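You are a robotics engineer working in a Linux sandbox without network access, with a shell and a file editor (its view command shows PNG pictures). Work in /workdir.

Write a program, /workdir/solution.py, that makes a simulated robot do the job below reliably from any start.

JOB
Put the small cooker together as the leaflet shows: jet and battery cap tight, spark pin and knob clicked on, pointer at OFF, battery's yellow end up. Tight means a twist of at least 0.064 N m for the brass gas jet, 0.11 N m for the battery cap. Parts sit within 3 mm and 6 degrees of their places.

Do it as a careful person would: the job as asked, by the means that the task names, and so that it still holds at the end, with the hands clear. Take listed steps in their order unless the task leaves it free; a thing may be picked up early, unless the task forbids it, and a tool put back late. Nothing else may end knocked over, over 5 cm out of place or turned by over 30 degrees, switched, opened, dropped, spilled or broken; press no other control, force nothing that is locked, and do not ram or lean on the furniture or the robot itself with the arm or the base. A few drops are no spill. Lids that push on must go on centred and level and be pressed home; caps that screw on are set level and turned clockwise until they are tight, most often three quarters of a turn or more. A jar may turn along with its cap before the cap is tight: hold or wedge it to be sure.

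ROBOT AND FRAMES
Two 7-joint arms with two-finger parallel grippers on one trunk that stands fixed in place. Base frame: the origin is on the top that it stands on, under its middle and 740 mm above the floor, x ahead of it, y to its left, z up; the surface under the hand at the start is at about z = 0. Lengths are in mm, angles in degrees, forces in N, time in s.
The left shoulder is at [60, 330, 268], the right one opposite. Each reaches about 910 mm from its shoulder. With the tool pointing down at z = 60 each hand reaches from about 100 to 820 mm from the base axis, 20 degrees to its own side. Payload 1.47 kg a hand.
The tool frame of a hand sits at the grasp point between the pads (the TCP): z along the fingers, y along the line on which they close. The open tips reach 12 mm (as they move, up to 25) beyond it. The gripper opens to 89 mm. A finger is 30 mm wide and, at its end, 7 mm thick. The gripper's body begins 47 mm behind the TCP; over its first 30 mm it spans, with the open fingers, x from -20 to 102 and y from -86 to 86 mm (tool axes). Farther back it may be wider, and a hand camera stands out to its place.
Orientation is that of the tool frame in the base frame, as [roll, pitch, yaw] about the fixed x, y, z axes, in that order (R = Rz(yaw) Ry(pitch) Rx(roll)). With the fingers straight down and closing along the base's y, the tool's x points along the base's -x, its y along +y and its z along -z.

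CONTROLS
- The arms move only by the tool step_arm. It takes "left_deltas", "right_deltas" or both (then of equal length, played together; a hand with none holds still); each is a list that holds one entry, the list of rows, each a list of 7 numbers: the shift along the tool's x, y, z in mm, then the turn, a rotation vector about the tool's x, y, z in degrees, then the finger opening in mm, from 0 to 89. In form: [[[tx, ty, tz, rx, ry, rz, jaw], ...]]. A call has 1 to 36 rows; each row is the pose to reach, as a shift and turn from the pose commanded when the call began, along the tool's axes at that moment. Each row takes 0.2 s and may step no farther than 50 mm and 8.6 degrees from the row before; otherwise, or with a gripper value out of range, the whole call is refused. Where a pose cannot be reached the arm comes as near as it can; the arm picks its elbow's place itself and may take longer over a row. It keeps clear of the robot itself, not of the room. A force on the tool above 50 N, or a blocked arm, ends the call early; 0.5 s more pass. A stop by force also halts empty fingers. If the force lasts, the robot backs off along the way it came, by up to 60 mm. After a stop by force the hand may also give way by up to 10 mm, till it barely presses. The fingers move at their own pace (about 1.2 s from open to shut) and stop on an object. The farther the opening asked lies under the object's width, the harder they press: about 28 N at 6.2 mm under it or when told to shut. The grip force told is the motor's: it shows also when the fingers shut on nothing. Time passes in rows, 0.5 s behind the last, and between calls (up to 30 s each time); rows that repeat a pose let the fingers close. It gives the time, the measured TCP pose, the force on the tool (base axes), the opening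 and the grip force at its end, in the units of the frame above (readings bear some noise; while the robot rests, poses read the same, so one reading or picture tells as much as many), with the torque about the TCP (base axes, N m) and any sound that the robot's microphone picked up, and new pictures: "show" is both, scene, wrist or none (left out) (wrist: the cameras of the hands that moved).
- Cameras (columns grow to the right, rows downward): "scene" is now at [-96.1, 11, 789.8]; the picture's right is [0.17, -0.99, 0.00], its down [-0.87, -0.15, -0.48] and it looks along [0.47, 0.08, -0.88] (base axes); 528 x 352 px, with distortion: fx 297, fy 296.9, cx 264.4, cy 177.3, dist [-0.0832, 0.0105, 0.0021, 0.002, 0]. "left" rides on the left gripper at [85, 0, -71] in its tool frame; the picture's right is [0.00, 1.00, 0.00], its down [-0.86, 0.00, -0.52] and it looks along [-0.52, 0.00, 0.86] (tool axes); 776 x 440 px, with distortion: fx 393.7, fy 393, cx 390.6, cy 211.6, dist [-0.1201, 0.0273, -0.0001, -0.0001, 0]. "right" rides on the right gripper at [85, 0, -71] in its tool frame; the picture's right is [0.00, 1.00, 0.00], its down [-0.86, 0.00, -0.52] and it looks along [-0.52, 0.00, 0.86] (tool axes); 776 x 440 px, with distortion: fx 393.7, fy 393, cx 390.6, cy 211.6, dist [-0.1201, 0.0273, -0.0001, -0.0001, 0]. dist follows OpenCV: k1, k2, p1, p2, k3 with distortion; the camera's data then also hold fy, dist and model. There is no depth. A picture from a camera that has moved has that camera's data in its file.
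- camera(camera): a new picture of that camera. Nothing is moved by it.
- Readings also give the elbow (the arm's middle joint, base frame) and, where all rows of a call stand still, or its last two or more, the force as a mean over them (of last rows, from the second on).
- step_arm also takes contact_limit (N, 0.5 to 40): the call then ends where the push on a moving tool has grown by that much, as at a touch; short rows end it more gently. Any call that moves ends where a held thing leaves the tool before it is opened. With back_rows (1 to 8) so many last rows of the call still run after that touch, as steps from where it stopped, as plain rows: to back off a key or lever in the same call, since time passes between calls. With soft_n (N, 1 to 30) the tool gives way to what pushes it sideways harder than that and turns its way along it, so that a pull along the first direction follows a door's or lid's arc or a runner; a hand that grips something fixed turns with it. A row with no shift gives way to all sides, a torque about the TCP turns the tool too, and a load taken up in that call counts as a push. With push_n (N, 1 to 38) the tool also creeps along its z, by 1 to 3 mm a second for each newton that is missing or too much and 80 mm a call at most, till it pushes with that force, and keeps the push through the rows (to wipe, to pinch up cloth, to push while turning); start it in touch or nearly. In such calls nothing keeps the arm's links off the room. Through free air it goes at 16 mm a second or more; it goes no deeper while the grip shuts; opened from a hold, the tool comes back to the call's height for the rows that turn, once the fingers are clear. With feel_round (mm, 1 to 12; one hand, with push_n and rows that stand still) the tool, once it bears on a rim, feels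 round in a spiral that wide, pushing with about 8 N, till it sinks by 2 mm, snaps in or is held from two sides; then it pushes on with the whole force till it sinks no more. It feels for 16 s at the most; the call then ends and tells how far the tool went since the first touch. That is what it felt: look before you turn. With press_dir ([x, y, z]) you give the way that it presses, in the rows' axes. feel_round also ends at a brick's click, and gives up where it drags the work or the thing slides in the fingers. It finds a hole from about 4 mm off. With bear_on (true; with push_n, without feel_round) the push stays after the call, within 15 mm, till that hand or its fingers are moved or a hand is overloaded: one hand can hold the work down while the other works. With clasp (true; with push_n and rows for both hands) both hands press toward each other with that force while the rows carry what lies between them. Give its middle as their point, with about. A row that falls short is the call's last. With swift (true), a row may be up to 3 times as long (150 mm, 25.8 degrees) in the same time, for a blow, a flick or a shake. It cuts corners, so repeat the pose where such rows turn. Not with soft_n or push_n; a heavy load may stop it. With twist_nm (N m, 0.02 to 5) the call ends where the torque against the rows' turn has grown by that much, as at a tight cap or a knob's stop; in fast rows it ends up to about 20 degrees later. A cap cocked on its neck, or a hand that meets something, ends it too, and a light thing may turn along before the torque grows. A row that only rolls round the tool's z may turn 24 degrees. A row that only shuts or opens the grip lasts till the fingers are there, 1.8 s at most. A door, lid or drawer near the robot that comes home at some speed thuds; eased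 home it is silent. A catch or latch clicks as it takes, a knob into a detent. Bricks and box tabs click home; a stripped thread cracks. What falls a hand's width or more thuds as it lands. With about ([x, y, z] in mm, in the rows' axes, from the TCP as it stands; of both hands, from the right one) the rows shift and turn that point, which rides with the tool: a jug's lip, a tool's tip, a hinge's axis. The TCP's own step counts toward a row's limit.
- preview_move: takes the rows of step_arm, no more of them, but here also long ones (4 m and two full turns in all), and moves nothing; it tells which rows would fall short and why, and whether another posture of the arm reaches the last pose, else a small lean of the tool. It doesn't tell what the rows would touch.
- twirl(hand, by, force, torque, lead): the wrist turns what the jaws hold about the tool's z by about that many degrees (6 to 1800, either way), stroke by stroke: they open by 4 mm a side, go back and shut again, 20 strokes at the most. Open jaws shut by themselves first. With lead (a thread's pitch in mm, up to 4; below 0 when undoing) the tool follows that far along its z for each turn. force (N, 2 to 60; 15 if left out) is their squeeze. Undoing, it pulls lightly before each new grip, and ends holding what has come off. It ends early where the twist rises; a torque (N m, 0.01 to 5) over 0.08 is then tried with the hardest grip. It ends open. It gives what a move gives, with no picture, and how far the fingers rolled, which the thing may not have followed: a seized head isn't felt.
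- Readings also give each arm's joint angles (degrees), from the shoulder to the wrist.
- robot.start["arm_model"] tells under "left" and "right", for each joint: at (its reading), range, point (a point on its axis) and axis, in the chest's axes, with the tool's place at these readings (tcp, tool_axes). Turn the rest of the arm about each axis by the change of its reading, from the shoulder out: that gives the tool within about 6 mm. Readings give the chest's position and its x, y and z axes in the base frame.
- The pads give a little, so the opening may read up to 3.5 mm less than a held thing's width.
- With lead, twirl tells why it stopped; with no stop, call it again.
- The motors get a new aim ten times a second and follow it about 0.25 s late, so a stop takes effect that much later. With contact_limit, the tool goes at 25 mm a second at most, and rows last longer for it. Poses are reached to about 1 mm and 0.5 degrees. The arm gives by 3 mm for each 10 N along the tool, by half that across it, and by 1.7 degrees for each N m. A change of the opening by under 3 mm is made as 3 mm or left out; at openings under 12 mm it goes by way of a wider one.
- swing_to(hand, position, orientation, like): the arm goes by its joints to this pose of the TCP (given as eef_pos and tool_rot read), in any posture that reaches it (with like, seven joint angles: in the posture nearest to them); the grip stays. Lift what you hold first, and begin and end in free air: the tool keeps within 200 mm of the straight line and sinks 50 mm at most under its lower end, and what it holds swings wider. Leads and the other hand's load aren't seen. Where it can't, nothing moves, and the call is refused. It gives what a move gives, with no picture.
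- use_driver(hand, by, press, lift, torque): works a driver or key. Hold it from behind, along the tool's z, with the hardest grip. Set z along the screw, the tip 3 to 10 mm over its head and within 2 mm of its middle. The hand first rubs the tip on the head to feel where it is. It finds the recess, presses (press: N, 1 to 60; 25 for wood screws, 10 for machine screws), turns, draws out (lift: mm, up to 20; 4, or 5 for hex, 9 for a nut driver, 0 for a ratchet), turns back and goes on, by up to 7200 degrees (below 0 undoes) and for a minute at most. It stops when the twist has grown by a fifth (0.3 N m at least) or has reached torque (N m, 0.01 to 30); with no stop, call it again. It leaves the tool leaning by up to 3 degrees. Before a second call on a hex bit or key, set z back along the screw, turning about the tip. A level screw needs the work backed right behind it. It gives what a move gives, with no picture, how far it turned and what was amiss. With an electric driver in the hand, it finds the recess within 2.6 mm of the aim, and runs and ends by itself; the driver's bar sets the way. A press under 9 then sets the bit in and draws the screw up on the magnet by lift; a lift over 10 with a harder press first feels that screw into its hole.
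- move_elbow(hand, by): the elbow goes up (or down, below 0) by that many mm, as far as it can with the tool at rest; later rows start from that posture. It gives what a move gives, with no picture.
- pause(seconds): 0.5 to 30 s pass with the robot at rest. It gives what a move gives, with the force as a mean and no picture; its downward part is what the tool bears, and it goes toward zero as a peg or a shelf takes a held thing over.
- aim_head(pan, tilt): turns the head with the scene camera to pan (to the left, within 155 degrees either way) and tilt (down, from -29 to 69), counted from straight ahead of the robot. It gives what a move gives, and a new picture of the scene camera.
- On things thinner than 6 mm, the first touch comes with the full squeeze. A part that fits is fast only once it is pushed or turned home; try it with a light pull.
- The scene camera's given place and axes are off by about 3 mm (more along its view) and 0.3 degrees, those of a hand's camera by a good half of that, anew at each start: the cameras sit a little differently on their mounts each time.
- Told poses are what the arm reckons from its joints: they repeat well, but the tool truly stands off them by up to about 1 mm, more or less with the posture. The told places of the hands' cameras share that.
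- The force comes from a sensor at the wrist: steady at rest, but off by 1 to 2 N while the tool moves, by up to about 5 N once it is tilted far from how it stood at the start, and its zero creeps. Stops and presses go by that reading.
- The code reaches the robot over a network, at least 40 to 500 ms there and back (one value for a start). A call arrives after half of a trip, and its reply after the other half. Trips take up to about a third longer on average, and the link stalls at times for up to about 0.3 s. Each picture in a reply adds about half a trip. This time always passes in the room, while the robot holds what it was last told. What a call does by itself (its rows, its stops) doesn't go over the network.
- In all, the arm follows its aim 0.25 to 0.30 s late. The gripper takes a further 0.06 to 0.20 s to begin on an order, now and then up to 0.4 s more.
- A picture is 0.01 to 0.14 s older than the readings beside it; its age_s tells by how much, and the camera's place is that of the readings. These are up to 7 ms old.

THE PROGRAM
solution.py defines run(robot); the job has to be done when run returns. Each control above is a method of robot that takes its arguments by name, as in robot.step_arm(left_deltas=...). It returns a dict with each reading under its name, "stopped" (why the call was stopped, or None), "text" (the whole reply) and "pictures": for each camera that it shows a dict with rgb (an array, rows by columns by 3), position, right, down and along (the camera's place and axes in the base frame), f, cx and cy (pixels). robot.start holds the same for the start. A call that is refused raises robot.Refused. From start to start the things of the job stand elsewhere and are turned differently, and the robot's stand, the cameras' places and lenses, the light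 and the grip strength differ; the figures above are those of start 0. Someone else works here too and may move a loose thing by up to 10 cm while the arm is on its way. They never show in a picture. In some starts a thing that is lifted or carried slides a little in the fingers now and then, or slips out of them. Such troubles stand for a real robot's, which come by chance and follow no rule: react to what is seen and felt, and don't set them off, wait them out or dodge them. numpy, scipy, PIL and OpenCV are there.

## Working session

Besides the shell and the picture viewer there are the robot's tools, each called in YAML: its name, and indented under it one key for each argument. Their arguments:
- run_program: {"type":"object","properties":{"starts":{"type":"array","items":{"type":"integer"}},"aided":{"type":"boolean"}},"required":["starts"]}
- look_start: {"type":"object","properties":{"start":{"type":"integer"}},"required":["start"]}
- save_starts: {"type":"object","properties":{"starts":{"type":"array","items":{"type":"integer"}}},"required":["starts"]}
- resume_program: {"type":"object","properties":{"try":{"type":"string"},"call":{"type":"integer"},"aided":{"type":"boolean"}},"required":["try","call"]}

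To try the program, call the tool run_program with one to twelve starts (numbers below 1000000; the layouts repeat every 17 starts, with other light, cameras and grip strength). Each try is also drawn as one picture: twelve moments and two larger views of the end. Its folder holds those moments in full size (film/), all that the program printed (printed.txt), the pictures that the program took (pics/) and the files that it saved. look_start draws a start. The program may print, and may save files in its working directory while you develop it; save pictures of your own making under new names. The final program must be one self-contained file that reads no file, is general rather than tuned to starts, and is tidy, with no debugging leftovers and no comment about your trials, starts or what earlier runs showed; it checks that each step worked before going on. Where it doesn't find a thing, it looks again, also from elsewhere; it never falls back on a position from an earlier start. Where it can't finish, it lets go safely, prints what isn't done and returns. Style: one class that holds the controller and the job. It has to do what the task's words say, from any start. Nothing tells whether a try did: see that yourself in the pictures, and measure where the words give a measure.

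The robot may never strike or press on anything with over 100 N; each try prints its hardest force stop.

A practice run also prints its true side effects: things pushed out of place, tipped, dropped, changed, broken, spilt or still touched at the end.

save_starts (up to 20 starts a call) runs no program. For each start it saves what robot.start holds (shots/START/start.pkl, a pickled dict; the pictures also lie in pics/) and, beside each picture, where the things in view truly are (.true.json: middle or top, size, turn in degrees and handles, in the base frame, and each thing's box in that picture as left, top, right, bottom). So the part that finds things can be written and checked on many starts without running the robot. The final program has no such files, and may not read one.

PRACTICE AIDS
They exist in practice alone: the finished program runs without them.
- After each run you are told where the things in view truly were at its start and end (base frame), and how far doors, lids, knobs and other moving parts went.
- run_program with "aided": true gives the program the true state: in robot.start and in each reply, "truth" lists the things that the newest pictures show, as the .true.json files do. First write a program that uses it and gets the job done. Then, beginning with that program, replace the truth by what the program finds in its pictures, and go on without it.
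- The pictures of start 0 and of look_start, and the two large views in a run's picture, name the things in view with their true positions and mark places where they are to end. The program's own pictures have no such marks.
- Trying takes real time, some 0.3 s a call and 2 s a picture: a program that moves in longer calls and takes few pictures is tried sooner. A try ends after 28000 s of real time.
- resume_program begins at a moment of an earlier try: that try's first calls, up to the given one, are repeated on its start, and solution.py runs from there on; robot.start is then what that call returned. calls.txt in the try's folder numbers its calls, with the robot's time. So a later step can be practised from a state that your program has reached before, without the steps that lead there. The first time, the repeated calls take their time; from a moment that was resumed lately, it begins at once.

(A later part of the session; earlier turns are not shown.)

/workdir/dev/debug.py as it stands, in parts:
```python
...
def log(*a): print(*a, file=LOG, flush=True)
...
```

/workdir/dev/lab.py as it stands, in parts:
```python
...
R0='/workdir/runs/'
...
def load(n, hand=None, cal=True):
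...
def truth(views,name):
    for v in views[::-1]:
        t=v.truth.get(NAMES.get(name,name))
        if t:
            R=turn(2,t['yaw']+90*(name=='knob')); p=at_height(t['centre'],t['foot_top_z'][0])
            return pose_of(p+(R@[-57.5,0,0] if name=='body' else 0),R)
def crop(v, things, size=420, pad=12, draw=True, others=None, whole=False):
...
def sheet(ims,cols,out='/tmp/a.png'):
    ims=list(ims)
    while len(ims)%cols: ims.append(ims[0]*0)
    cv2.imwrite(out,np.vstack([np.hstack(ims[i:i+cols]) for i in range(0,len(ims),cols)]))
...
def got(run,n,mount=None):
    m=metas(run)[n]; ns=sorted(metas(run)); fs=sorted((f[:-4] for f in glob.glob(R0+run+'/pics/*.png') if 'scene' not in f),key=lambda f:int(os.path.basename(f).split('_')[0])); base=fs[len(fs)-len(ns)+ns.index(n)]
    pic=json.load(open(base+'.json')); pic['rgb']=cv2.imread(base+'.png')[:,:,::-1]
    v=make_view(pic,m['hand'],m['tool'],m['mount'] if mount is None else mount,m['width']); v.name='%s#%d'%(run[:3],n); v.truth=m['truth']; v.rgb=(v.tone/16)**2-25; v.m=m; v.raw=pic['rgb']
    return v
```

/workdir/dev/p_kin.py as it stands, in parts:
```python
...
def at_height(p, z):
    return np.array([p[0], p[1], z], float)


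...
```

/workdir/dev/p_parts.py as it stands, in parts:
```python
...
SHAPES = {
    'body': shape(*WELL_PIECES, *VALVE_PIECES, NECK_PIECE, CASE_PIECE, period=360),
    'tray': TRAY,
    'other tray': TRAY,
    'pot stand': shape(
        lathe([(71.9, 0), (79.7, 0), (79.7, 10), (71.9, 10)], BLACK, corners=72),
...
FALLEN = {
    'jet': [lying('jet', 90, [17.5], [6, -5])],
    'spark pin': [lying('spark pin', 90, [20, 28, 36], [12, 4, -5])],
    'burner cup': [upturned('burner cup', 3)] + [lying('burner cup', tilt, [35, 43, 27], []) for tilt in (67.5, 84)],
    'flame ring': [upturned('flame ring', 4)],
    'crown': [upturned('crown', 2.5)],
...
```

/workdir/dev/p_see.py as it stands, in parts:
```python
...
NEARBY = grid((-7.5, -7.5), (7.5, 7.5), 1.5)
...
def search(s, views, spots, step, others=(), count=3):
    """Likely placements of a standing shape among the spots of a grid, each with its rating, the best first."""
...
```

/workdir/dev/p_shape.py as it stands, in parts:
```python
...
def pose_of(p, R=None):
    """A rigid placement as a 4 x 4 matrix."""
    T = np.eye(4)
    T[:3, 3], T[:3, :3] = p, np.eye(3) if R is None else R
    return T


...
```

```bash
cd /workdir/dev; cat lab.py | head -60; cat pv; cat t46.py; cat p_kin.py
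```

```text
import pickle, glob, sys, os, time
D='/workdir/dev/'
for f in ('p_head.py','p_kin.py','p_shape.py','p_parts.py','p_see.py'): exec(open(D+f).read())
np.set_printoptions(precision=2, suppress=True, linewidth=170)
R0='/workdir/runs/'
NOM=pose_of([85,0,-71],np.array([[0,1,0],[-0.856,0,-0.517],[-0.517,0,0.856]]).T); NOM[:3,:3]=Rotation.from_matrix(NOM[:3,:3]).as_matrix()
MOUNTS=pickle.load(open(D+'mounts.pkl','rb')) if os.path.exists(D+'mounts.pkl') else {}
NAMES={'body':'small cooker body','jet':'brass gas jet','flame ring':'brass flame ring','crown':'burner crown','collar':'knob collar','knob':'flame knob','battery':'ignition battery','pot stand':'round pot stand'}
def load(n, hand=None, cal=True):
    n=n if n.startswith('/') else R0+n
    d=pickle.load(open(n+'.pkl','rb')); p,R=d['pose']; start=int(n.split('_start')[1].split('/')[0])
    if hand is None:
        b=os.path.basename(n)
        if start==0: hand='right' if (np.array(d['pic']['position'])-p-R@[85,0,-71])[2]<0 else 'left'
        else: hand='left' if any(k in b for k in ('left','sv_0','sv_3','burner','flamering','stand')) else 'right'
    v=make_view(d['pic'],hand,pose_of(p,R),MOUNTS.get((start,hand),NOM) if cal else NOM,d.get('width') or 89)
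    v.name=os.path.basename(n); v.truth={t['name']:t for t in d.get('truth') or []}; v.pic=d['pic']; v.rgb=(v.tone/16)**2-25
    return v
def truth(views,name):
    for v in views[::-1]:
        t=v.truth.get(NAMES.get(name,name))
        if t:
            R=turn(2,t['yaw']+90*(name=='knob')); p=at_height(t['centre'],t['foot_top_z'][0])
            return pose_of(p+(R@[-57.5,0,0] if name=='body' else 0),R)
def crop(v, things, size=420, pad=12, draw=True, others=None, whole=False):
    s,T=things[0]; px=project(v,carry(T,s.points))[0]; px=np.clip(px,0,CANVAS)
    c=(px.min(0)+px.max(0))/2; half=(px.max(0)-px.min(0)).max()/2+pad; k=size/(2*half)
    M=np.array([[k,0,size/2-k*c[0]],[0,k,size/2-k*c[1]]]); sz=(size,size)
    if whole: M=np.eye(3)[:2]*size/900; sz=(size,size*510//900)
    im=cv2.warpAffine(v.rgb[:,:,::-1],M,sz,flags=cv2.INTER_CUBIC); im=(np.clip(im/255,0,1)**0.75*255).astype(np.uint8).copy()
    if draw:
        for s,T in things:
            px=project(v,outline(v,s,T,[t for t in things if t[0] is not s]+(v.covers if others is None else others),2000)[0])[0]
            for q in px@M[:,:2].T+M[:,2]:
                if np.abs(q).max()<5000: cv2.circle(im,tuple(int(x) for x in np.round(q*8)),7,(255,0,255),-1,cv2.LINE_AA,3)
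    cv2.putText(im,v.name,(4,14),0,0.5,(0,0,255),1)
    return im
def sheet(ims,cols,out='/tmp/a.png'):
    ims=list(ims)
    while len(ims)%cols: ims.append(ims[0]*0)
    cv2.imwrite(out,np.vstack([np.hstack(ims[i:i+cols]) for i in range(0,len(ims),cols)]))
def six(T): return np.r_[T[:3,3],Rotation.from_matrix(T[:3,:3]).as_rotvec(degrees=True)]
inv=np.linalg.inv
from scipy.spatial import cKDTree
def dimfit(build,P,groups,loose,mount=(1e-3,1e-3),reaches=(3,2,1.5,1.5,1.5),sd=2,others=lambda g:(),hold=0):
    """groups: list of dict(views,T)"""
    P=dict(P); P0=dict(P); keys=list(P); nk=len(keys); NS=lambda P:build(SimpleNamespace(**P))
    for g in groups: g.setdefault('T0',g['T']); g.setdefault('cams',[v.camera.copy() for v in g['views']]); g['x']=np.zeros(12+3*len(g['views']))
    sd0=sd
    for it,reach in enumerate(reaches):
        sd=1e-4 if it<hold else sd0
        s=NS(P); ds=[]
        for k in keys:
            s2=NS({**P,k:P[k]+1e-3})
            if len(s2.points)!=len(s.points): s2=NS({**P,k:P[k]-1e-3}); sg=-1
            else: sg=1
            ds.append(sg*(s2.points-s.points)*1e3 if len(s2.points)==len(s.points) else np.clip(sg*(s2.points[cKDTree(s2.points).query(s.points)[1]]-s.points)*1e3,-1,1))
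        ds=np.array(ds); tree=cKDTree(s.points); blocks=[]
        for g in groups:
            x=g['x']; T=g['T']=pose_of(g['T0'][:3,3])@nudge(x[:6])@pose_of(np.zeros(3),g['T0'][:3,:3]); R=[];O=[];W=[]
#!/usr/bin/env python3
# pv RUN cols scale n...
import sys; sys.path.insert(0,'/workdir/dev')
from lab import *
run=os.path.basename(glob.glob(R0+sys.argv[1]+'*')[0]); ims=[]
for n in sys.argv[4:]:
    v=got(run,int(n)); im=cv2.resize(v.raw[:,:,::-1],None,fx=float(sys.argv[3]),fy=float(sys.argv[3]),interpolation=cv2.INTER_AREA); cv2.putText(im,v.name,(4,14),0,0.5,(0,0,255),1); ims.append(im)
sheet(ims,int(sys.argv[2]))
import sys,pickle,glob,time,os,re
src=open('/workdir/solution.py').read().split('# ======== development')[0]; exec(src)
np.set_printoptions(precision=0,suppress=True)
def cooker(pk):
    n,sv=pickle.load(open(pk,'rb')); c=Cooker.__new__(Cooker); vars(c).update(sv); c.barred=[]; return c
for d in sorted(sum((glob.glob('/workdir/runs/%s_start*'%r) for r in sys.argv[1:]),[])):
    if not os.path.exists(d+'/state_jet.pkl'): continue
    c=cooker(d+'/state_jet.pkl'); prev=None; gaps=[]; step=''
    for l in open(d+'/log.txt'):
        if l.startswith('STEP'): step=l[5:].split(' call')[0]
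        m=re.match(r'\s+#(\d+) t\d+ r swing.*\[([-\d ]+)\]',l)
        if m:
            q=np.array(m[2].split(),float)
            if prev is not None and step:
                g=forward(c.arms['right'],np.linspace(prev,q,21))[2][:,1].min()-c.wall
                gaps.append((round(g),int(m[1]),step,'STOP' in l))
            prev=q
    print(d[-12:],int(d.split('start')[1])%17,'wall',c.wall,sorted(gaps)[:5])
# ---------------------------------------------------------------- geometry

def turn(axis, degrees):
    """Rotation matrices about axis 0, 1 or 2, for one angle or an array of them."""
    a = np.radians(np.asarray(degrees, float))
    i, j = (axis + 1) % 3, (axis + 2) % 3
    m = np.zeros(a.shape + (3, 3))
    m[..., axis, axis] = 1
    m[..., i, i] = m[..., j, j] = np.cos(a)
    m[..., j, i], m[..., i, j] = np.sin(a), -np.sin(a)
    return m


def upright(yaw):
    """Tool pointing down, its camera looking towards the compass direction yaw."""
    return turn(2, yaw) @ np.diag([-1.0, 1.0, -1.0])


def norm(v):
    return np.linalg.norm(v, axis=-1)


def unit(v):
    return v / norm(v)[..., None]


def wrap(degrees, period=360):
    return (degrees + period / 2) % period - period / 2


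def bearing(v):
    return np.degrees(np.arctan2(v[..., 1], v[..., 0]))


def heading(degrees):
    return turn(2, degrees)[..., 0]


def at_height(p, z):
    return np.array([p[0], p[1], z], float)


def tip_reach(width):
    """How far the finger tips stand beyond the TCP at an opening."""
    return np.sqrt(55.0 ** 2 - (width / 2 - 9) ** 2) - 30


# ---------------------------------------------------------------- arm kinematics

def other_hand(hand):
    return HANDS[1 - HANDS.index(hand)]


def arm_model(start, hand):
    """Link vectors of an arm with all joints at zero, where its axes run z, y, z, y, z, y, z."""
    m = start['arm_model'][hand]
    origin, chest = np.array(start['chest position']), np.array(start['chest axes']).T
    R, t, points, axes = chest, origin, [], []
    for point, axis, angle in zip(np.array(m['point']), unit(np.array(m['axis'])), m['at']):
        points.append(R @ point + t)
        axes.append(R @ axis)
        back = Rotation.from_rotvec(-axis * angle, degrees=True).as_matrix()
        t, R = t + R @ (point - back @ point), R @ back
    flat = np.array([1, 0, 1])
    return SimpleNamespace(
        sign=np.sign(np.sum(axes, axis=1)), limits=np.array(m['range']), shoulder=points[0],
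        upper=(points[3] - points[0]) * flat, fore=(points[4] - points[3]) * flat,
        hand=(R @ m['tcp'] + t - points[4]) * flat, tool=R @ np.array(m['tool_axes']).T)


def forward(arm, q):
    """TCP, tool axes, elbow and wrist for one posture or an array of them."""
    q = np.moveaxis(q * arm.sign, -1, 0)
    R3 = turn(2, q[0]) @ turn(1, q[1]) @ turn(2, q[2])
    R4 = R3 @ turn(1, q[3])
    R6 = R4 @ turn(2, q[4]) @ turn(1, q[5])
    elbow = arm.shoulder + R3 @ arm.upper
    wrist = elbow + R4 @ arm.fore
    return wrist + R6 @ arm.hand, R6 @ turn(2, q[6]) @ arm.tool, elbow, wrist


def postures(arm, tool):
    """The postures within the joint limits that reach a pose, sampled over the last joint."""
    q7 = np.arange(-171.0, 172, 3)
    R6 = tool[:3, :3] @ arm.tool.T @ turn(2, -q7)
    span = tool[:3, 3] - R6 @ arm.hand - arm.shoulder
    u, a, b = unit(span), norm(arm.upper), norm(arm.fore)
    found = []
    with np.errstate(invalid='ignore', divide='ignore'):
        q4 = np.degrees(np.arccos((norm(span) ** 2 - a * a - b * b) / (2 * a * b)))
        q4 += bearing(arm.upper[::-2]) - bearing(arm.fore[::-2])
        lean = bearing((arm.upper + turn(1, q4) @ arm.fore)[:, ::-2])
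        along = np.sum(u * R6[:, :, 1], axis=1)
        across = R6[:, :, 1] - along[:, None] * u
        c = (-along / np.tan(np.radians(q4 - lean)) / norm(across))[:, None]
        for elbow_side in (1, -1):
            v = c * unit(across) + elbow_side * np.sqrt(1 - c * c) * np.cross(u, unit(across))
            R3 = np.stack([v, np.cross(u, v), u], -1) @ turn(1, -lean)
            M = (R3 @ turn(1, q4)).transpose(0, 2, 1) @ R6
            q5, q6 = np.arctan2(-M[:, 0, 1], M[:, 1, 1]), np.arctan2(-M[:, 2, 0], M[:, 2, 2])
            for s in (1, -1):
                q1, q3 = np.arctan2(s * R3[:, 1, 2], s * R3[:, 0, 2]), np.arctan2(s * R3[:, 2, 1], -s * R3[:, 2, 0])
                q = np.degrees([q1, s * np.arccos(R3[:, 2, 2]), q3, np.radians(q4), q5, q6, np.radians(q7)])
                found.append(q.T * arm.sign)
        q = np.vstack(found)
        return q[np.all((q > arm.limits[:, 0] + 3) & (q < arm.limits[:, 1] - 3), axis=1)]


def flip_of(q):
    """To which side the wrist is flipped over in postures: -1, 0 or 1."""
    return np.round(q[..., 4] / 180)


def change(a, b):
    """Cost of going from one posture to others; flipping the wrist tips what the hand holds."""
    return 0.3 * np.abs(b - a).max(-1) + 120 * (flip_of(a) != flip_of(b))
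```

```bash
cd /workdir/runs/048_start227; sed -n 106,146p log.txt | cut -c1-330; sed -n 445,470p log.txt | cut -c1-230; python3 - <<'E'
import pickle
m=pickle.load(open('meta.pkl','rb'))
last=None
for x in m:
    for k,t in x['truth'].items():
        if 'leaf' in k:
            c=(tuple(t['centre']),t['yaw'])
            if c!=last: print(x['n'],k,t); last=c
E
```

```text
STEP burner cup call 84 real 174
  plan burner cup  m 0.8 to [318.2 144.6  50. ] left [-7.   0.  50.2] lean 0 cost 534 0.9s
   #85 t161 r swing [ 299.7 -371.4  299.8] yaw-135 tilt0 F [ 0.2 -0.2  0.2] Tz0.00 w88.8     [ -9 -48  -1 144   0  84 -54] 
   #86 t162 l swing [359.3 304.  239.9] yaw18 tilt0 F [-0.3  0.2  0. ] Tz0.00 w88.8     [   7  -35   -2  146   -1   69 -156] 
   #87 t164 l swing [547.  305.1 368.6] yaw84 tilt65 F [-1.1  0.6 -2.9] Tz0.05 w88.8     [  22  -28  -13  143   83    4 -155] 
   #88 t167 l swing [268.8 311.6 210.2] yaw-177 tilt0 F [-0.1  0.1  0.2] Tz0.00 w88.8     [  42  -23  -27  140  168  -61 -154] 
   #89 t170 l swing [ 59.  490.8 189.7] yaw-79 tilt0 F [0.1 0.3 0.1] Tz0.01 w88.8     [ -62  -31  -18  151  169  -60 -152] 
   #90 t171 l step_ [ 59.1 490.8 190.7] yaw-79 tilt0 F [ 0.2  0.2 -0.2] Tz0.00 w66.7      
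   #91 look
  see burner cup 0.86 True [ 61.7 484.1  -0. ] yaw-169.4 tilt0.0 err [-0.3 -0.9 -0. ] yaw-0.0 truetilt 0 [91]
   #92 t173 l step_ [ 60.6 490.4  83.5] yaw-79 tilt0 F [0.4 0.3 0.1] Tz0.01 w66.7      
   #93 look
  see burner cup 0.81 True [ 61.7 483.9   0. ] yaw-169.4 tilt0.0 err [-0.3 -1.1  0. ] yaw-0.0 truetilt 0 [91, 93]
   #94 t176 l step_ [ 60.4 491.   50.5] yaw-79 tilt0 F [-0.2  0.3  0. ] Tz0.00 w66.7 {'contact_limit': 6}     
   #95 look
  see burner cup 0.78 True [ 61.7 483.9   0.1] yaw-169.4 tilt0.0 err [-0.3 -1.1  0.1] yaw-0.0 truetilt 0 [91, 93, 95]
   #96 t178 l step_ [ 60.4 491.2  50.7] yaw-79 tilt0 F [0.  0.  0.3] Tz0.00 w57.5      
  grip burner cup True
   #97 t180 l step_ [ 60.3 490.9  66.3] yaw-79 tilt0 F [ 0.   0.2 -0.9] Tz0.00 w57.5 {'contact_limit': 10}     
   #98 t182 l step_ [ 60.2 491.1 190.9] yaw-79 tilt0 F [ 0.1  0.1 -1. ] Tz0.00 w57.5      
  HANDOVER burner cup left
   #99 t183 l swing [133.7 578.9 200.5] yaw-78 tilt21 F [ 0.  -0.1  0.1] Tz0.01 w57.5     [ -36  -34  -22  149  155  -45 -121] 
   #100 t186 l swing [490.7 479.3 232.8] yaw-94 tilt63 F [-1.1  0.1 -2.6] Tz0.05 w57.5     [-16 -21  -4 151 131  18 -67] 
   #101 t188 l swing [360.    0.  260.1] yaw-180 tilt90 F [-2.5  0.4 -5.7] Tz0.38 w57.5     [  7  -7  11 153 105  81 -12] 
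   #102 t190 r swing [ 354.4 -143.8  264.5] yaw180 tilt90 F [0.1 0.8 0.9] Tz0.05 w88.8     [ -39  -11   25  155   81  102 -102] 
   #103 t192 r step_ [ 354.5 -143.7  264.5] yaw180 tilt90 F [0.1 1.1 0.9] Tz0.06 w74.0      
   #104 t197 r step_ [354.9 -33.5 264.9] yaw180 tilt90 F [0.  1.1 1.1] Tz0.03 w74.0 {'contact_limit': 5}     
   #105 t199 r step_ [355.  -33.6 264.9] yaw180 tilt90 F [0.1 0.7 1. ] Tz0.11 w58.1      
   #106 t200 l step_ [359.8   0.  259.6] yaw180 tilt90 F [-2.7  0.1 -5.2] Tz0.40 w74.0      
   #107 t203 l step_ [360.2 110.2 259.5] yaw180 tilt90 F [-2.7  0.7 -5.3] Tz0.42 w74.0      
  HANDED True
   #108 t204 r step_ [355.  -33.6 264.8] yaw180 tilt90 F [0.1 1.1 1.1] Tz0.05 w58.1      
   #109 t206 l swing [299.9 379.9 300.4] yaw-135 tilt0 F [ 0.1 -0.1  0. ] Tz0.00 w74.0     [-12 -47   0 143   0  84  33] 
   #110 t213 r step_ [354.8 -32.7 140.9] yaw-180 tilt90 F [-0.2  0.9  1. ] Tz0.01 w58.1 {'contact_limit': 4} STOP earm on something outside); the commanded pose is now the measured one    
   #111 t214 r step_ [354.7 -32.6 140.9] yaw-180 tilt90 F [-0.2  0.9  1. ] Tz0.01 w67.2      
   #112 t215 r step_ [354.5 -32.3 161.2] yaw-180 tilt90 F [0.4 1.  1. ] Tz0.08 w67.2      
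   #113 t216 r step_ [353.9 -32.5 189.8] yaw-180 tilt90 F [0.2 0.9 0.8] Tz0.06 w67.2      
   #114 t218 l step_ [300.1 380.  299.6] yaw-135 tilt0 F [-0.2  0.3  0. ] Tz0.00 w0.0      
  FLIPPED burner cup
   #115 t220 l step_ [300.1 380.  299.6] yaw-135 tilt0 F [-0.1  0.3 -0.1] Tz0.00 w66.4      
   #116 t222 l step_ [300.  380.  299.5] yaw-135 tilt0 F [-0.1  0.4  0. ] Tz0.00 w88.3      
  HANDOVER crown left
   #348 t668 l swing [536.2 323.3 209.3] yaw-66 tilt43 F [-0.7 -0.2 -2. ] Tz0.07 w37.3     [-26 -15  23 155 -26  -4 145] 
   refused 349 swing_to it found no way there; nothing moved
   #350 t669 l swing [514.9 103.2 214.8] yaw-117 tilt60 F [-2.1 -0.1 -5.1] Tz0.22 w37.3     [-15   7  21 148 -55 -41 146] 
   #351 t673 l swing [359.8   0.2 260.4] yaw180 tilt90 F [-2.6 -0.3 -6. ] Tz0.40 w37.3     [-71  94  82 159 -30   2  66] 
  TRAVEL True left [ -6.  29.  21. 142. -79. -78. 144.] [-71.  94.  82. 159. -30.   2.  66.]
   #352 t674 r swing [ 290.2 -207.5  229.4] yaw-140 tilt52 F [0.6 0.6 0. ] Tz0.10 w88.8     [-50 -30  35 147  48 103 -82] 
   #353 t676 r swing [ 364.7 -152.1  256.1] yaw-180 tilt90 F [0.7 1.  0.8] Tz0.12 w88.8     [ -76  -12   60  153   81  108 -105] 
   #354 t678 r step_ [ 364.  -151.8  255.6] yaw180 tilt90 F [0.6 1.1 0.9] Tz0.12 w54.0      
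   #355 t683 r step_ [364.9 -41.5 255.8] yaw180 tilt90 F [0.6 1.  1.1] Tz0.13 w54.0 {'contact_limit': 5}     
   #356 t685 r step_ [365.1 -41.8 255.4] yaw180 tilt90 F [1.  1.4 1. ] Tz0.05 w37.3      
   #357 t686 l step_ [359.7  -0.  259.9] yaw180 tilt90 F [-2.7 -0.4 -5.4] Tz0.41 w53.7      
   #358 t688 l step_ [359.8 110.5 260.3] yaw180 tilt90 F [-2.5  0.1 -5.7] Tz0.39 w53.7      
  HANDED True
   #359 t689 r step_ [365.  -41.7 255.3] yaw180 tilt90 F [0.8 1.1 0.9] Tz0.16 w37.3      
  TRAVEL False left [ -8. -35.  -1. 136.  -0.  79. 126.] [-101.  102.   82.  162.  -26.   30.   62.]
  TRAVEL False left [ -8. -35.  -1. 136.  -0.  79. -54.] [-101.  102.   82.  162.  -26.   30.   62.]
  TRAVEL False left [ -8. -35.  -1. 136.  -0.  79.  81.] [-101.  102.   82.  162.  -26.   30.   62.]
  TRAVEL False left [ -8. -35.  -1. 136.  -0.  79.  -9.] [-101.  102.   82.  162.  -26.   30.   62.]
   #360 t692 r swing [ 464.4 -182.5  239.3] yaw-57 tilt0 F [0.4 0.2 0.1] Tz0.00 w37.3     [  27   -8   -7  124   -1   64 -102] 
   #361 t694 r swing [399.9 -99.1 166.8] yaw-45 tilt0 F [ 0.6  0.  -0.1] Tz0.01 w37.3     [  25   -7    9  135    1   52 -102] 
   #362 t695 r step_ [ 400.1 -100.    80.7] yaw-45 tilt0 F [0.7 0.  0.4] Tz0.01 w37.3      
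   #363 t698 r step_ [400.1 -99.5  53. ] yaw-45 tilt0 F [0.9 0.1 0. ] Tz0.01 w37.3 {'contact_limit': 3} STOP ommanded pose now lies on the row's line, as far along as the tool got    
   #364 t699 r step_ [400.2 -99.5  53.4] yaw-45 tilt0 F [0.7 0.2 0.1] Tz0.00 w46.4      
   #365 t700 r step_ [ 399.9 -100.1   74.2] yaw-45 tilt0 F [ 0.8  0.3 -0.1] Tz0.00 w46.4      
   #366 t702 r step_ [ 399.7 -100.   189.8] yaw-45 tilt0 F [0.9 0.3 0. ] Tz0.00 w46.4      
7 leaflet {'name': 'leaflet', 'centre': [618.0, 185.0, 133.0], 'size': [420.0, 193.0, 265.0], 'yaw': -90.0, 'tilt': 0, 'foot_top_z': [0.0, 265.0]}
370 leaflet {'name': 'leaflet', 'centre': [627.0, 182.0, 133.0], 'size': [420.0, 193.0, 265.0], 'yaw': -88.0, 'tilt': 0, 'foot_top_z': [0.0, 265.0]}
```

```bash
cd /workdir/dev; sed -n 60,140p lab.py | grep -n "def got\|def metas" -A12 | head -50; for s in 225 229 232; do echo == $s; grep -n "STEP\|FLIPPED\|HAND\|FAILED\|  grip\|  home\|  enter\|  plan" ../runs/048_start$s/log.txt | cut -c1-110 | head -60; done
```

```text
26:def metas(run):
27-    return {m['n']:m for m in pickle.load(open(R0+run+'/meta.pkl','rb'))}
28:def got(run,n,mount=None):
29-    m=metas(run)[n]; ns=sorted(metas(run)); fs=sorted((f[:-4] for f in glob.glob(R0+run+'/pics/*.png') if 'scene' not in f),key=lambda f:int(os.path.basename(f).split('_')[0])); base=fs[len(fs)-len(ns)+ns.index(n)]
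30-    pic=json.load(open(base+'.json')); pic['rgb']=cv2.imread(base+'.png')[:,:,::-1]
31-    v=make_view(pic,m['hand'],m['tool'],m['mount'] if mount is None else mount,m['width']); v.name='%s#%d'%(run[:3],n); v.truth=m['truth']; v.rgb=(v.tone/16)**2-25; v.m=m; v.raw=pic['rgb']
32-    return v
== 225
97:STEP jet call 78 real 172
98:STEP spark pin call 78 real 172
99:STEP burner cup call 78 real 172
100:  plan burner cup  m 0.8 to [322.5 123.   50. ] left [18.   0.  49.8] lean 22 cost 630 0.8s
113:  grip burner cup True
116:  HANDOVER burner cup left
134:  HANDED True
146:  FLIPPED burner cup
255:  plan burner cup lies m 0.8 to [407.9 174.5  79.5] left [13.4  0.  42.4] lean 0 cost 61 0.2s
268:  grip burner cup True
279:  plan burner cup  m 0.8 to [322.5 123.   50. ] left [-0.   0.  50.2] lean 0 cost 111 1.3s
293:  grip burner cup True
309:  enter burner cup True foot 50.3 calls 1
315:  home burner cup True 0.78 [ 0.2 -0.1  0.  -0.  -0.  -0. ] err [ 0.4 -0.   0.1] yaw0.0 truetilt 0
316:STEP drip ring call 251 real 815
317:STEP flame ring call 251 real 815
318:  plan flame ring  m 0.8 to [322.4 123.2  84.1] left [-7.   0.  31.3] lean 0 cost 291 0.8s
330:  grip flame ring True
333:  HANDOVER flame ring left
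343:  HANDED True
351:  FLIPPED flame ring
399:  plan flame ring  m 0.8 to [322.4 123.2  84.1] left [-0.   0.  31.3] lean 0 cost 91 1.0s
412:  grip flame ring True
428:  enter flame ring True foot 84.7 calls 1
434:  home flame ring True 0.76 [0.  0.3 0.  0.  0.  0. ] err [-0.2  0.1  0.2] yaw0.0 truetilt 0
435:STEP crown call 342 real 957
436:  plan crown  m 0.8 to [322.5 123.1  96.2] left [ 8.8  0.  33.4] lean 12 cost 530 1.5s
448:  grip crown True
451:  HANDOVER crown left
461:  HANDED True
472:  FLIPPED crown
522:  plan crown  m 0.8 to [322.5 123.1  96.2] right [-0.   0.  33.1] lean 0 cost 243 1.1s
535:  grip crown True
553:  enter crown True foot 98.4 calls 1
561:  home crown True 0.51 [-0.5  0.6  0.   0.   0.   0. ] LYING [323.0, 124.0, 112.0] yaw -154.0 tilt 180
562:STEP collar call 436 real 1107
563:STEP knob call 436 real 1107
564:STEP battery call 436 real 1107
565:STEP battery cap call 436 real 1107
566:  plan battery cap  m 0.8 to [370.3 -20.4  70. ] right [ 9.4  0.  36.7] lean 12 cost 314 1.4s
578:  grip battery cap True
581:  HANDOVER battery cap right
594:  HANDED True
609:  FLIPPED battery cap
649:  plan battery cap  m 0.8 to [370.3 -20.4  70. ] right [-0.   0.  36.5] lean 0 cost 21 0.4s
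661:  grip battery cap True
679:  enter battery cap True foot 77.5 calls 1
692:  plan battery cap  m -0.5 to [371.  -20.1  70.1] right [-0.   0.  36.5] lean 0 cost 5 0.4s
705:  grip battery cap True
723:  enter battery cap True foot 76.9 calls 1
736:  plan battery cap  m -0.5 to [370.7 -19.8  70.1] right [-0.   0.  36.5] lean 0 cost 3 0.4s
748:  grip battery cap True
761:  FAILED the battery cap would not go into its place
762:STEP pot stand call 584 real 1843
== 229
104:STEP jet call 84 real 183
105:STEP spark pin call 84 real 183
106:STEP burner cup call 84 real 183
107:  plan burner cup  m 0.8 to [211.5  73.8  50. ] left [18.   0.  49.8] lean 22 cost 629 0.9s
120:  grip burner cup True
123:  HANDOVER burner cup left
128:  HANDED False
139:  FLIPPED burner cup
153:  plan burner cup  m 0.8 to [211.5  73.8  50. ] right [-0.   0.  50.2] lean 0 cost 118 1.3s
165:  grip burner cup True
185:  enter burner cup True foot 50.8 calls 4
191:  home burner cup True 0.81 [-0.7  0.4  0.   0.  -0.  -0. ] err [-0.5 -0.4 -0.1] yaw-0.0 truetilt 0
192:STEP drip ring call 141 real 283
193:STEP flame ring call 141 real 283
194:  plan flame ring  m 0.8 to [211.2  73.9  83.9] left [ 9.   0.  31.6] lean 12 cost 1045 1.1s
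208:  grip flame ring True
211:  HANDOVER flame ring left
222:  HANDED True
234:  FLIPPED flame ring
275:  plan flame ring  m 0.8 to [211.2  73.9  83.9] right [ 7.   0.  31.3] lean 0 cost 220 1.9s
287:  grip flame ring True
396:  enter flame ring False foot 87.8 calls 92
503:  enter flame ring False foot 87.6 calls 91
615:  enter flame ring False foot 87.6 calls 96
627:  plan flame ring  m 0.8 to [211.4  73.9  84. ] right [ 7.   0.  31.3] lean 0 cost 210 0.7s
640:  grip flame ring True
750:  enter flame ring False foot 88.0 calls 93
858:  enter flame ring False foot 87.9 calls 92
964:  enter flame ring False foot 89.4 calls 90
976:  FAILED the flame ring would not go into its place
977:STEP crown call 845 real 1476
978:  plan crown  m 0.8 to [211.  74.  96.] left [-0.   0.  33.1] lean 0 cost 429 1.0s
992:  grip crown True
995:  HANDOVER crown left
1006:  HANDED True
1019:  FLIPPED crown
1060:  plan crown  m 0.8 to [211.  74.  96.] left [ 8.8  0.  33.4] lean 12 cost 324 1.4s
1073:  grip crown True
1091:  enter crown True foot 93.3 calls 1
1097:  home crown False 0.09 [ 0.  0.  0. -0. -0. -0.] LYING [210.0, 79.0, 93.0] yaw -140.0 tilt 180
1187:  FAILED the crown is not to be found
1188:STEP collar call 1021 real 1741
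1189:STEP knob call 1021 real 1741
1190:STEP battery call 1021 real 1741
1191:STEP battery cap call 1021 real 1741
1192:  plan battery cap  m 0.8 to [275.  -62.3  70.1] right [11.6  0.  37.3] lean 22 cost 527 1.0s
1205:  grip battery cap True
1208:  HANDOVER battery cap right
1213:  HANDED False
1225:  FLIPPED battery cap
1231:  plan battery cap  m 0.8 to [275.  -62.3  70.1] left [ 9.4  0.  36.7] lean 12 cost 328 1.7s
1245:  grip battery cap True
1261:  enter battery cap True foot 74.5 calls 1
1277:  home battery cap True 0.69 [-0.7  0.7  0.   0.  -0.   0. ] err [0.2 0.2 0.1] yaw-0.0 truetilt 0
1278:STEP pot stand call 1080 real 1917
== 232
120:STEP jet call 97 real 190
121:STEP spark pin call 97 real 190
122:STEP burner cup call 97 real 190
123:  plan burner cup  m 0.8 to [314.5 -74.7  50. ] left [-0.   0.  50.2] lean 0 cost 496 1.2s
139:  grip burner cup True
142:  HANDOVER burner cup left
156:  HANDED True
171:  FLIPPED burner cup
218:  plan burner cup lies m 0.8 to [395.8   1.6 110.8] None 0.0s
219:  plan burner cup lies m 0.8 to [260. 200.   4.] left [ 0.   0.  24.2] lean 0 cost 106 1.0s
232:  grip burner cup True
235:  HANDOVER burner cup left
248:  HANDED True
262:  plan burner cup  m 0.8 to [314.5 -74.7  50. ] left [-0.   0.  50.2] lean 0 cost 170 1.1s
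276:  grip burner cup True
284:  plan burner cup  m 0.8 to [314.5 -74.7  50. ] left [-0.   0.  50.2] lean 0 cost 167 1.0s
295:  grip burner cup True
311:  enter burner cup True foot 49.9 calls 1
317:  home burner cup True 0.83 [ 0.5  0.6 -0.   0.   0.  -0. ] err [-0.3 -0.1  0.1] yaw-0.0 truetilt 0
318:STEP drip ring call 253 real 657
319:STEP flame ring call 253 real 657
320:  plan flame ring  m 0.8 to [314.1 -74.6  84.1] left [-0.   0.  31.3] lean 0 cost 597 1.2s
335:  grip flame ring True
338:  HANDOVER flame ring left
349:  HANDED True
361:  FLIPPED flame ring
401:  plan flame ring lies m 0.8 to [395.2   3.8  89.1] None 0.0s
402:  plan flame ring lies m 0.8 to [260. 200.   4.] left [ 0.   0.  25.3] lean 0 cost 107 1.0s
415:  grip flame ring True
418:  HANDOVER flame ring left
431:  HANDED True
445:  plan flame ring  m 0.8 to [314.1 -74.6  84.1] left [-0.   0.  31.3] lean 0 cost 173 1.0s
459:  grip flame ring True
468:  plan flame ring  m 0.8 to [314.1 -74.6  84.1] left [-0.   0.  31.3] lean 0 cost 171 1.0s
480:  grip flame ring True
496:  enter flame ring True foot 84.0 calls 1
502:  home flame ring True 0.76 [ 1.  1.  0. -0.  0. -0.] err [0.  0.4 0.1] yaw0.0 truetilt 0
503:STEP crown call 398 real 882
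504:  plan crown  m 0.8 to [314.  -74.7  96.1] left [-0.   0.  33.1] lean 0 cost 173 0.9s
516:  grip crown True
519:  HANDOVER crown left
532:  HANDED True
547:  FLIPPED crown
586:  plan crown lies m 0.8 to [394.4   4.6  87.5] None 0.0s
587:  plan crown lies m 0.8 to [260. 140.   4.] left [ 0.   0.  26.6] lean 0 cost 14 0.4s
600:  grip crown True
603:  HANDOVER crown left
618:  HANDED True
632:  plan crown  m 0.8 to [314.  -74.7  96.1] left [-0.   0.  33.1] lean 0 cost 176 0.9s
645:  grip crown True
661:  enter crown True foot 96.5 calls 1
669:  home crown True 0.85 [ 0.2  0.3 -0.   0.   0.   0. ] err [-0.5  0.3  0.1] yaw0.0 truetilt 0
670:STEP collar call 532 real 1082
671:STEP knob call 532 real 1082
672:STEP battery call 532 real 1082
673:STEP battery cap call 532 real 1082
674:  plan battery cap  m 0.8 to [ 372.4 -213.2   70.1] right [-0.   0.  36.5] lean 0 cost 42 0.3s
687:  grip battery cap True
690:  HANDOVER battery cap right
700:  HANDED True
```

```bash
cd /workdir/runs; sed -n 123,128p 048_start229/log.txt | cut -c1-200; sed -n 1208,1213p 048_start229/log.txt | cut -c1-200;  sed -n 728,734p 048_start227/log.txt | cut -c1-200; grep -h -A14 "  HANDOVER" 048_*/log.txt | grep "swing.*tilt90" | sed 's/F \[.*w[0-9.]* *//' | cut -c1-100 | head -50
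```

```text
  HANDOVER burner cup left
  TRAVEL False left [  -6.   29.   21.  142.  -79.  -78. -126.] [-80. -34.  -2. 151.  -2.  85.  -2.]
  TRAVEL False left [ -6.  29.  21. 142. -79. -78. -81.] [-80. -34.  -2. 151.  -2.  85.  -2.]
  TRAVEL False left [ -6.  29.  21. 142. -79. -78. 144.] [-80. -34.  -2. 151.  -2.  85.  -2.]
  TRAVEL False left [ -6.  29.  21. 142. -79. -78. -36.] [-80. -34.  -2. 151.  -2.  85.  -2.]
  HANDED False
  HANDOVER battery cap right
  TRAVEL False right [ -5.  29.  20. 142. -79. -79. 144.] [-21. -36.   1. 155.  -3.  83.  -9.]
  TRAVEL False right [  -5.   29.   20.  142.  -79.  -79. -126.] [-21. -36.   1. 155.  -3.  83.  -9.]
  TRAVEL False right [ -5.  29.  20. 142. -79. -79.  99.] [-21. -36.   1. 155.  -3.  83.  -9.]
  TRAVEL False right [ -5.  29.  20. 142. -79. -79. -81.] [-21. -36.   1. 155.  -3.  83.  -9.]
  HANDED False
   #536 t961 l swing [ 480.9 -179.3  186.2] yaw25 tilt36 F [-0.8  0.  -3. ] Tz0.08 w32.7     [ 36  22  14 112 -28  12 -86] 
   refused 537 swing_to it found no way there; nothing moved
   #538 t963 l swing [ 475.5 -115.7  184.8] yaw1 tilt59 F [-1.7  0.2 -4.5] Tz0.22 w32.7     [  14   26   18  127  -53  -33 -108] 
   refused 539 swing_to it found no way there; nothing moved
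   #540 t964 l swing [422.3 -68.  209.9] yaw-5 tilt72 F [-1.9  0.1 -5.5] Tz0.27 w32.7     [   5   27   19  134  -67  -56 -116] 
   #541 t965 l swing [360.1  -0.1 259.5] yaw0 tilt90 F [-2.5 -0.2 -6. ] Tz0.37 w32.7     [  -6   29   21  142  -79  -78 -126] 
  HANDED False
   #100 t189 l swing [360.3   0.1 259.9] yaw180 tilt90 [ -6  29  21 142 -80 -78  99] 
   #101 t191 r swing [ 413.1 -135.1  260. ] yaw112 tilt90 [ 25  19 -35 124  71 116  33] 
   #263 t608 l swing [359.4   0.2 260.1] yaw180 tilt90 [109 -91 -94 160 -10   0   6] 
   #264 t611 r swing [ 351.5 -147.3  260. ] yaw18 tilt90 [  -9  -10   -5  156   78   97 -147] 
   #354 t770 l swing [359.7  -0.7 260.1] yaw-180 tilt90 [109 -91 -94 161 -10   0   6] 
   #355 t772 r swing [ 393.1 -150.3  260.3] yaw151 tilt90 [ 55  18 -70 136  77 118  30] 
   #452 t939 r swing [359.9   0.2 260.3] yaw0 tilt90 [  -5   28   20  142  -80  -78 -126] 
   #101 t188 l swing [360.    0.  260.1] yaw-180 tilt90 [  7  -7  11 153 105  81 -12] 
   #102 t190 r swing [ 354.4 -143.8  264.5] yaw180 tilt90 [ -39  -11   25  155   81  102 -102] 
   #227 t453 l swing [360.1   0.1 260.2] yaw0 tilt90 [  -6   29   21  142  -80  -78 -126] 
   #228 t455 r swing [ 359.5 -147.2  261. ] yaw180 tilt90 [-24  -9  10 154  79  99 -12] 
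   #351 t673 l swing [359.8   0.2 260.4] yaw180 tilt90 [-71  94  82 159 -30   2  66] 
   #353 t676 r swing [ 364.7 -152.1  256.1] yaw-180 tilt90 [ -76  -12   60  153   81  108 -105] 
   #541 t965 l swing [360.1  -0.1 259.5] yaw0 tilt90 [  -6   29   21  142  -79  -78 -126] 
   #157 t323 l swing [359.7  -0.3 260.2] yaw0 tilt90 [  4  -7  14 153 106  82 123] 
   #158 t326 r swing [ 327.2 -145.1  260.7] yaw13 tilt90 [  -6  -27  -10  171   86   88 -144] 
   #861 t1439 l swing [359.8  -0.1 260.3] yaw90 tilt90 [   2   -7   16  153  106   82 -147] 
   #862 t1442 r swing [ 359.2 -152.3  259.8] yaw-180 tilt90 [ -7  -8  -8 154  77  97 -57] 
   #118 t200 l swing [360.4   0.2 259.6] yaw-180 tilt90 [ -6  29  20 142 -80 -78 144] 
   #119 t202 r swing [ 360.  -143.5  259.9] yaw-0 tilt90 [ -3  -8 -10 154  79  96  78] 
   #197 t367 l swing [360.    0.5 259.6] yaw0 tilt90 [  -6   29   20  142  -80  -78 -126] 
   #198 t370 r swing [ 361.  -142.8  260.9] yaw180 tilt90 [-16  -8   3 154  79  97 -12] 
   #270 t489 l swing [360.   -0.  259.9] yaw-76 tilt90 [   3   -7   14  153  106   82 -147] 
   #271 t492 r swing [ 359.7 -148.   259.6] yaw0 tilt90 [ -6  -8  -8 154  78  97 123] 
   #340 t610 l swing [360.1   0.  260.3] yaw-0 tilt90 [  -6   29   20  142  -80  -78 -126] 
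   #341 t614 r swing [ 360.  -147.5  260.8] yaw180 tilt90 [ -8  -8  -6 154  78  97 -12] 
   #414 t729 l swing [359.6   0.5 259.9] yaw0 tilt90 [  -6   29   21  142  -80  -78 -126] 
   #415 t732 r swing [ 358.8 -152.   259.4] yaw180 tilt90 [ -9  -8  -6 154  77  97 -12] 
   #488 t856 l swing [360.1   0.4 259.2] yaw0 tilt90 [  -6   29   20  142  -79  -78 -126] 
   #489 t859 r swing [ 361.4 -151.4  259.1] yaw-180 tilt90 [ -8  -7  -6 154  77  98 -12] 
   #545 t955 r swing [360.5   0.  259.7] yaw119 tilt90 [109 -90 -90 161   8   0 -97] ELBOW -589
   #546 t958 l swing [360.9 159.7 259.9] yaw180 tilt90 [ 44 -14 -59 154  71  88 -54] 
```

```bash
cd /workdir/dev; cat > t51.py <<'E'
# upright against upturned form in the views of a grip
from lab import *
import re
from multiprocessing import Pool
TN={'flame ring':'brass flame ring','crown':'burner crown'}
def jobs(run):
    L=open(R0+run+'/log.txt').read().split('\n'); out=[]
    for i,l in enumerate(L):
        m=re.match(r'  see (burner cup|flame ring|crown|battery cap) [\d.]+ True .*\[(\d+), (\d+), (\d+)\]$',l)
        if m: out.append((run,m[1],[int(m[k]) for k in (2,3,4)]))
    return out
def do(job):
    run,name,ns=job
    try: vs=[got(run,n) for n in ns]
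    except Exception as e: return None
    t=vs[0].truth.get(TN.get(name,name))
    if not t or 10<t['tilt']<170: return None
    m=vs[0].m; p=at_height(t['centre'],t['foot_top_z'][0]); others=[(SHAPES[k],T) for k,T in m['places'].items() if k!=name]
    res=[]
    for k in (1,2,3):
        r=[search(s,vs[:k],p+NEARBY,1.5,others,1) for s in (SHAPES[name],FALLEN[name][0])]
        res+= [x[0][0] if x else 0 for x in r]
    return name,t['tilt']>90,run,ns[0],res
if __name__=='__main__':
    J=[j for r in sys.argv[1:] for d in sorted(glob.glob(R0+r+'_start*')) if os.path.exists(d+'/meta.pkl') for j in jobs(os.path.basename(d))]
    R=[r for r in Pool(8).map(do,J) if r]
    pickle.dump(R,open('/tmp/t51.pkl','wb'))
    for name in ('burner cup','flame ring','crown','battery cap'):
        for up in (False,True):
            A=np.array([r[4] for r in R if r[0]==name and r[1]==up])
            if len(A):
                D=A[:,1::2]-A[:,0::2]; print(name,'upturned' if up else 'upright',len(A),'diff min',D.min(0),'mean',D.mean(0),'max',D.max(0))
E
nproc; time python3 t51.py 048 047 046 041 040
```

```text
2
burner cup upright 47 diff min [-0.61 -0.63 -0.63] mean [-0.5  -0.53 -0.55] max [-0.42 -0.42 -0.44]
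burner cup upturned 1 diff min [0.39 0.41 0.38] mean [0.39 0.41 0.38] max [0.39 0.41 0.38]
flame ring upright 39 diff min [-0.36 -0.4  -0.48] mean [-0.28 -0.33 -0.35] max [-0.22 -0.28 -0.27]
flame ring upturned 3 diff min [0.   0.04 0.06] mean [0.02 0.05 0.07] max [0.03 0.07 0.07]
crown upright 37 diff min [-0.33 -0.36 -0.36] mean [-0.27 -0.26 -0.23] max [-0.15 -0.14 -0.14]
crown upturned 3 diff min [-0.11 -0.12 -0.11] mean [-0.07 -0.09 -0.  ] max [-0.03 -0.06  0.19]
battery cap upright 52 diff min [-0.15 -0.22 -0.27] mean [-0.03 -0.06 -0.09] max [ 0.07  0.03 -0.02]
battery cap upturned 6 diff min [0.02 0.04 0.03] mean [0.07 0.07 0.05] max [0.13 0.12 0.07]
real	1m49.900s
user	3m27.508s
sys	0m8.257s
```

```bash
cd /workdir/dev; cat > t52.py <<'E'
from lab import *
R=pickle.load(open('/tmp/t51.pkl','rb')); TN={'flame ring':'brass flame ring','crown':'burner crown'}
ims=[]; seen={}
for name,up,run,n,res in R:
    if up and name!='burner cup' and seen.get(name,0)<2:
        seen[name]=seen.get(name,0)+1
        for k in (0,2):
            v=got(run,n+k); t=v.truth[TN.get(name,name)]; T=pose_of(at_height(t['centre'],t['foot_top_z'][0])); print(name,run,n+k,t, np.round(res,2))
            ims.append(crop(v,[(FALLEN[name][0],T)],size=330,draw=(k==2 and seen[name]==2)))
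sheet(ims,4)
E
python3 t52.py
```

```text
crown 048_start225 415 {'name': 'burner crown', 'centre': [401.0, -199.0, 13.0], 'size': [38.0, 38.0, 17.0], 'yaw': 147.0, 'tilt': 180, 'foot_top_z': [4.0, 21.0]} [0.89 0.78 0.87 0.8  0.83 0.74]
crown 048_start225 417 {'name': 'burner crown', 'centre': [401.0, -199.0, 13.0], 'size': [38.0, 38.0, 17.0], 'yaw': 147.0, 'tilt': 180, 'foot_top_z': [4.0, 21.0]} [0.89 0.78 0.87 0.8  0.83 0.74]
battery cap 048_start225 511 {'name': 'battery cap', 'centre': [398.0, -199.0, 17.0], 'size': [33.0, 33.0, 25.0], 'yaw': -60.0, 'tilt': 180, 'foot_top_z': [4.0, 29.0]} [0.73 0.86 0.68 0.78 0.62 0.65]
battery cap 048_start225 513 {'name': 'battery cap', 'centre': [398.0, -199.0, 17.0], 'size': [33.0, 33.0, 25.0], 'yaw': -60.0, 'tilt': 180, 'foot_top_z': [4.0, 29.0]} [0.73 0.86 0.68 0.78 0.62 0.65]
battery cap 048_start225 539 {'name': 'battery cap', 'centre': [369.0, -21.0, 89.0], 'size': [33.0, 33.0, 25.0], 'yaw': -34.0, 'tilt': 180, 'foot_top_z': [76.0, 101.0]} [0.72 0.76 0.72 0.76 0.69 0.73]
battery cap 048_start225 541 {'name': 'battery cap', 'centre': [369.0, -21.0, 89.0], 'size': [33.0, 33.0, 25.0], 'yaw': -34.0, 'tilt': 180, 'foot_top_z': [76.0, 101.0]} [0.72 0.76 0.72 0.76 0.69 0.73]
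flame ring 048_start229 213 {'name': 'brass flame ring', 'centre': [340.0, -280.0, 14.0], 'size': [58.0, 58.0, 19.0], 'yaw': -86.0, 'tilt': 180, 'foot_top_z': [4.0, 23.0]} [0.8  0.81 0.72 0.76 0.66 0.73]
flame ring 048_start229 215 {'name': 'brass flame ring', 'centre': [340.0, -280.0, 14.0], 'size': [58.0, 58.0, 19.0], 'yaw': -86.0, 'tilt': 180, 'foot_top_z': [4.0, 23.0]} [0.8  0.81 0.72 0.76 0.66 0.73]
flame ring 048_start229 532 {'name': 'brass flame ring', 'centre': [340.0, -280.0, 14.0], 'size': [58.0, 58.0, 19.0], 'yaw': -86.0, 'tilt': 180, 'foot_top_z': [4.0, 23.0]} [0.77 0.8  0.69 0.76 0.64 0.71]
flame ring 048_start229 534 {'name': 'brass flame ring', 'centre': [340.0, -280.0, 14.0], 'size': [58.0, 58.0, 19.0], 'yaw': -86.0, 'tilt': 180, 'foot_top_z': [4.0, 23.0]} [0.77 0.8  0.69 0.76 0.64 0.71]
crown 048_start229 920 {'name': 'burner crown', 'centre': [241.0, 281.0, 13.0], 'size': [38.0, 38.0, 17.0], 'yaw': -146.0, 'tilt': 180, 'foot_top_z': [4.0, 21.0]} [0.81 0.78 0.83 0.74 0.46 0.65]
crown 048_start229 922 {'name': 'burner crown', 'centre': [241.0, 281.0, 13.0], 'size': [38.0, 38.0, 17.0], 'yaw': -146.0, 'tilt': 180, 'foot_top_z': [4.0, 21.0]} [0.81 0.78 0.83 0.74 0.46 0.65]
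```

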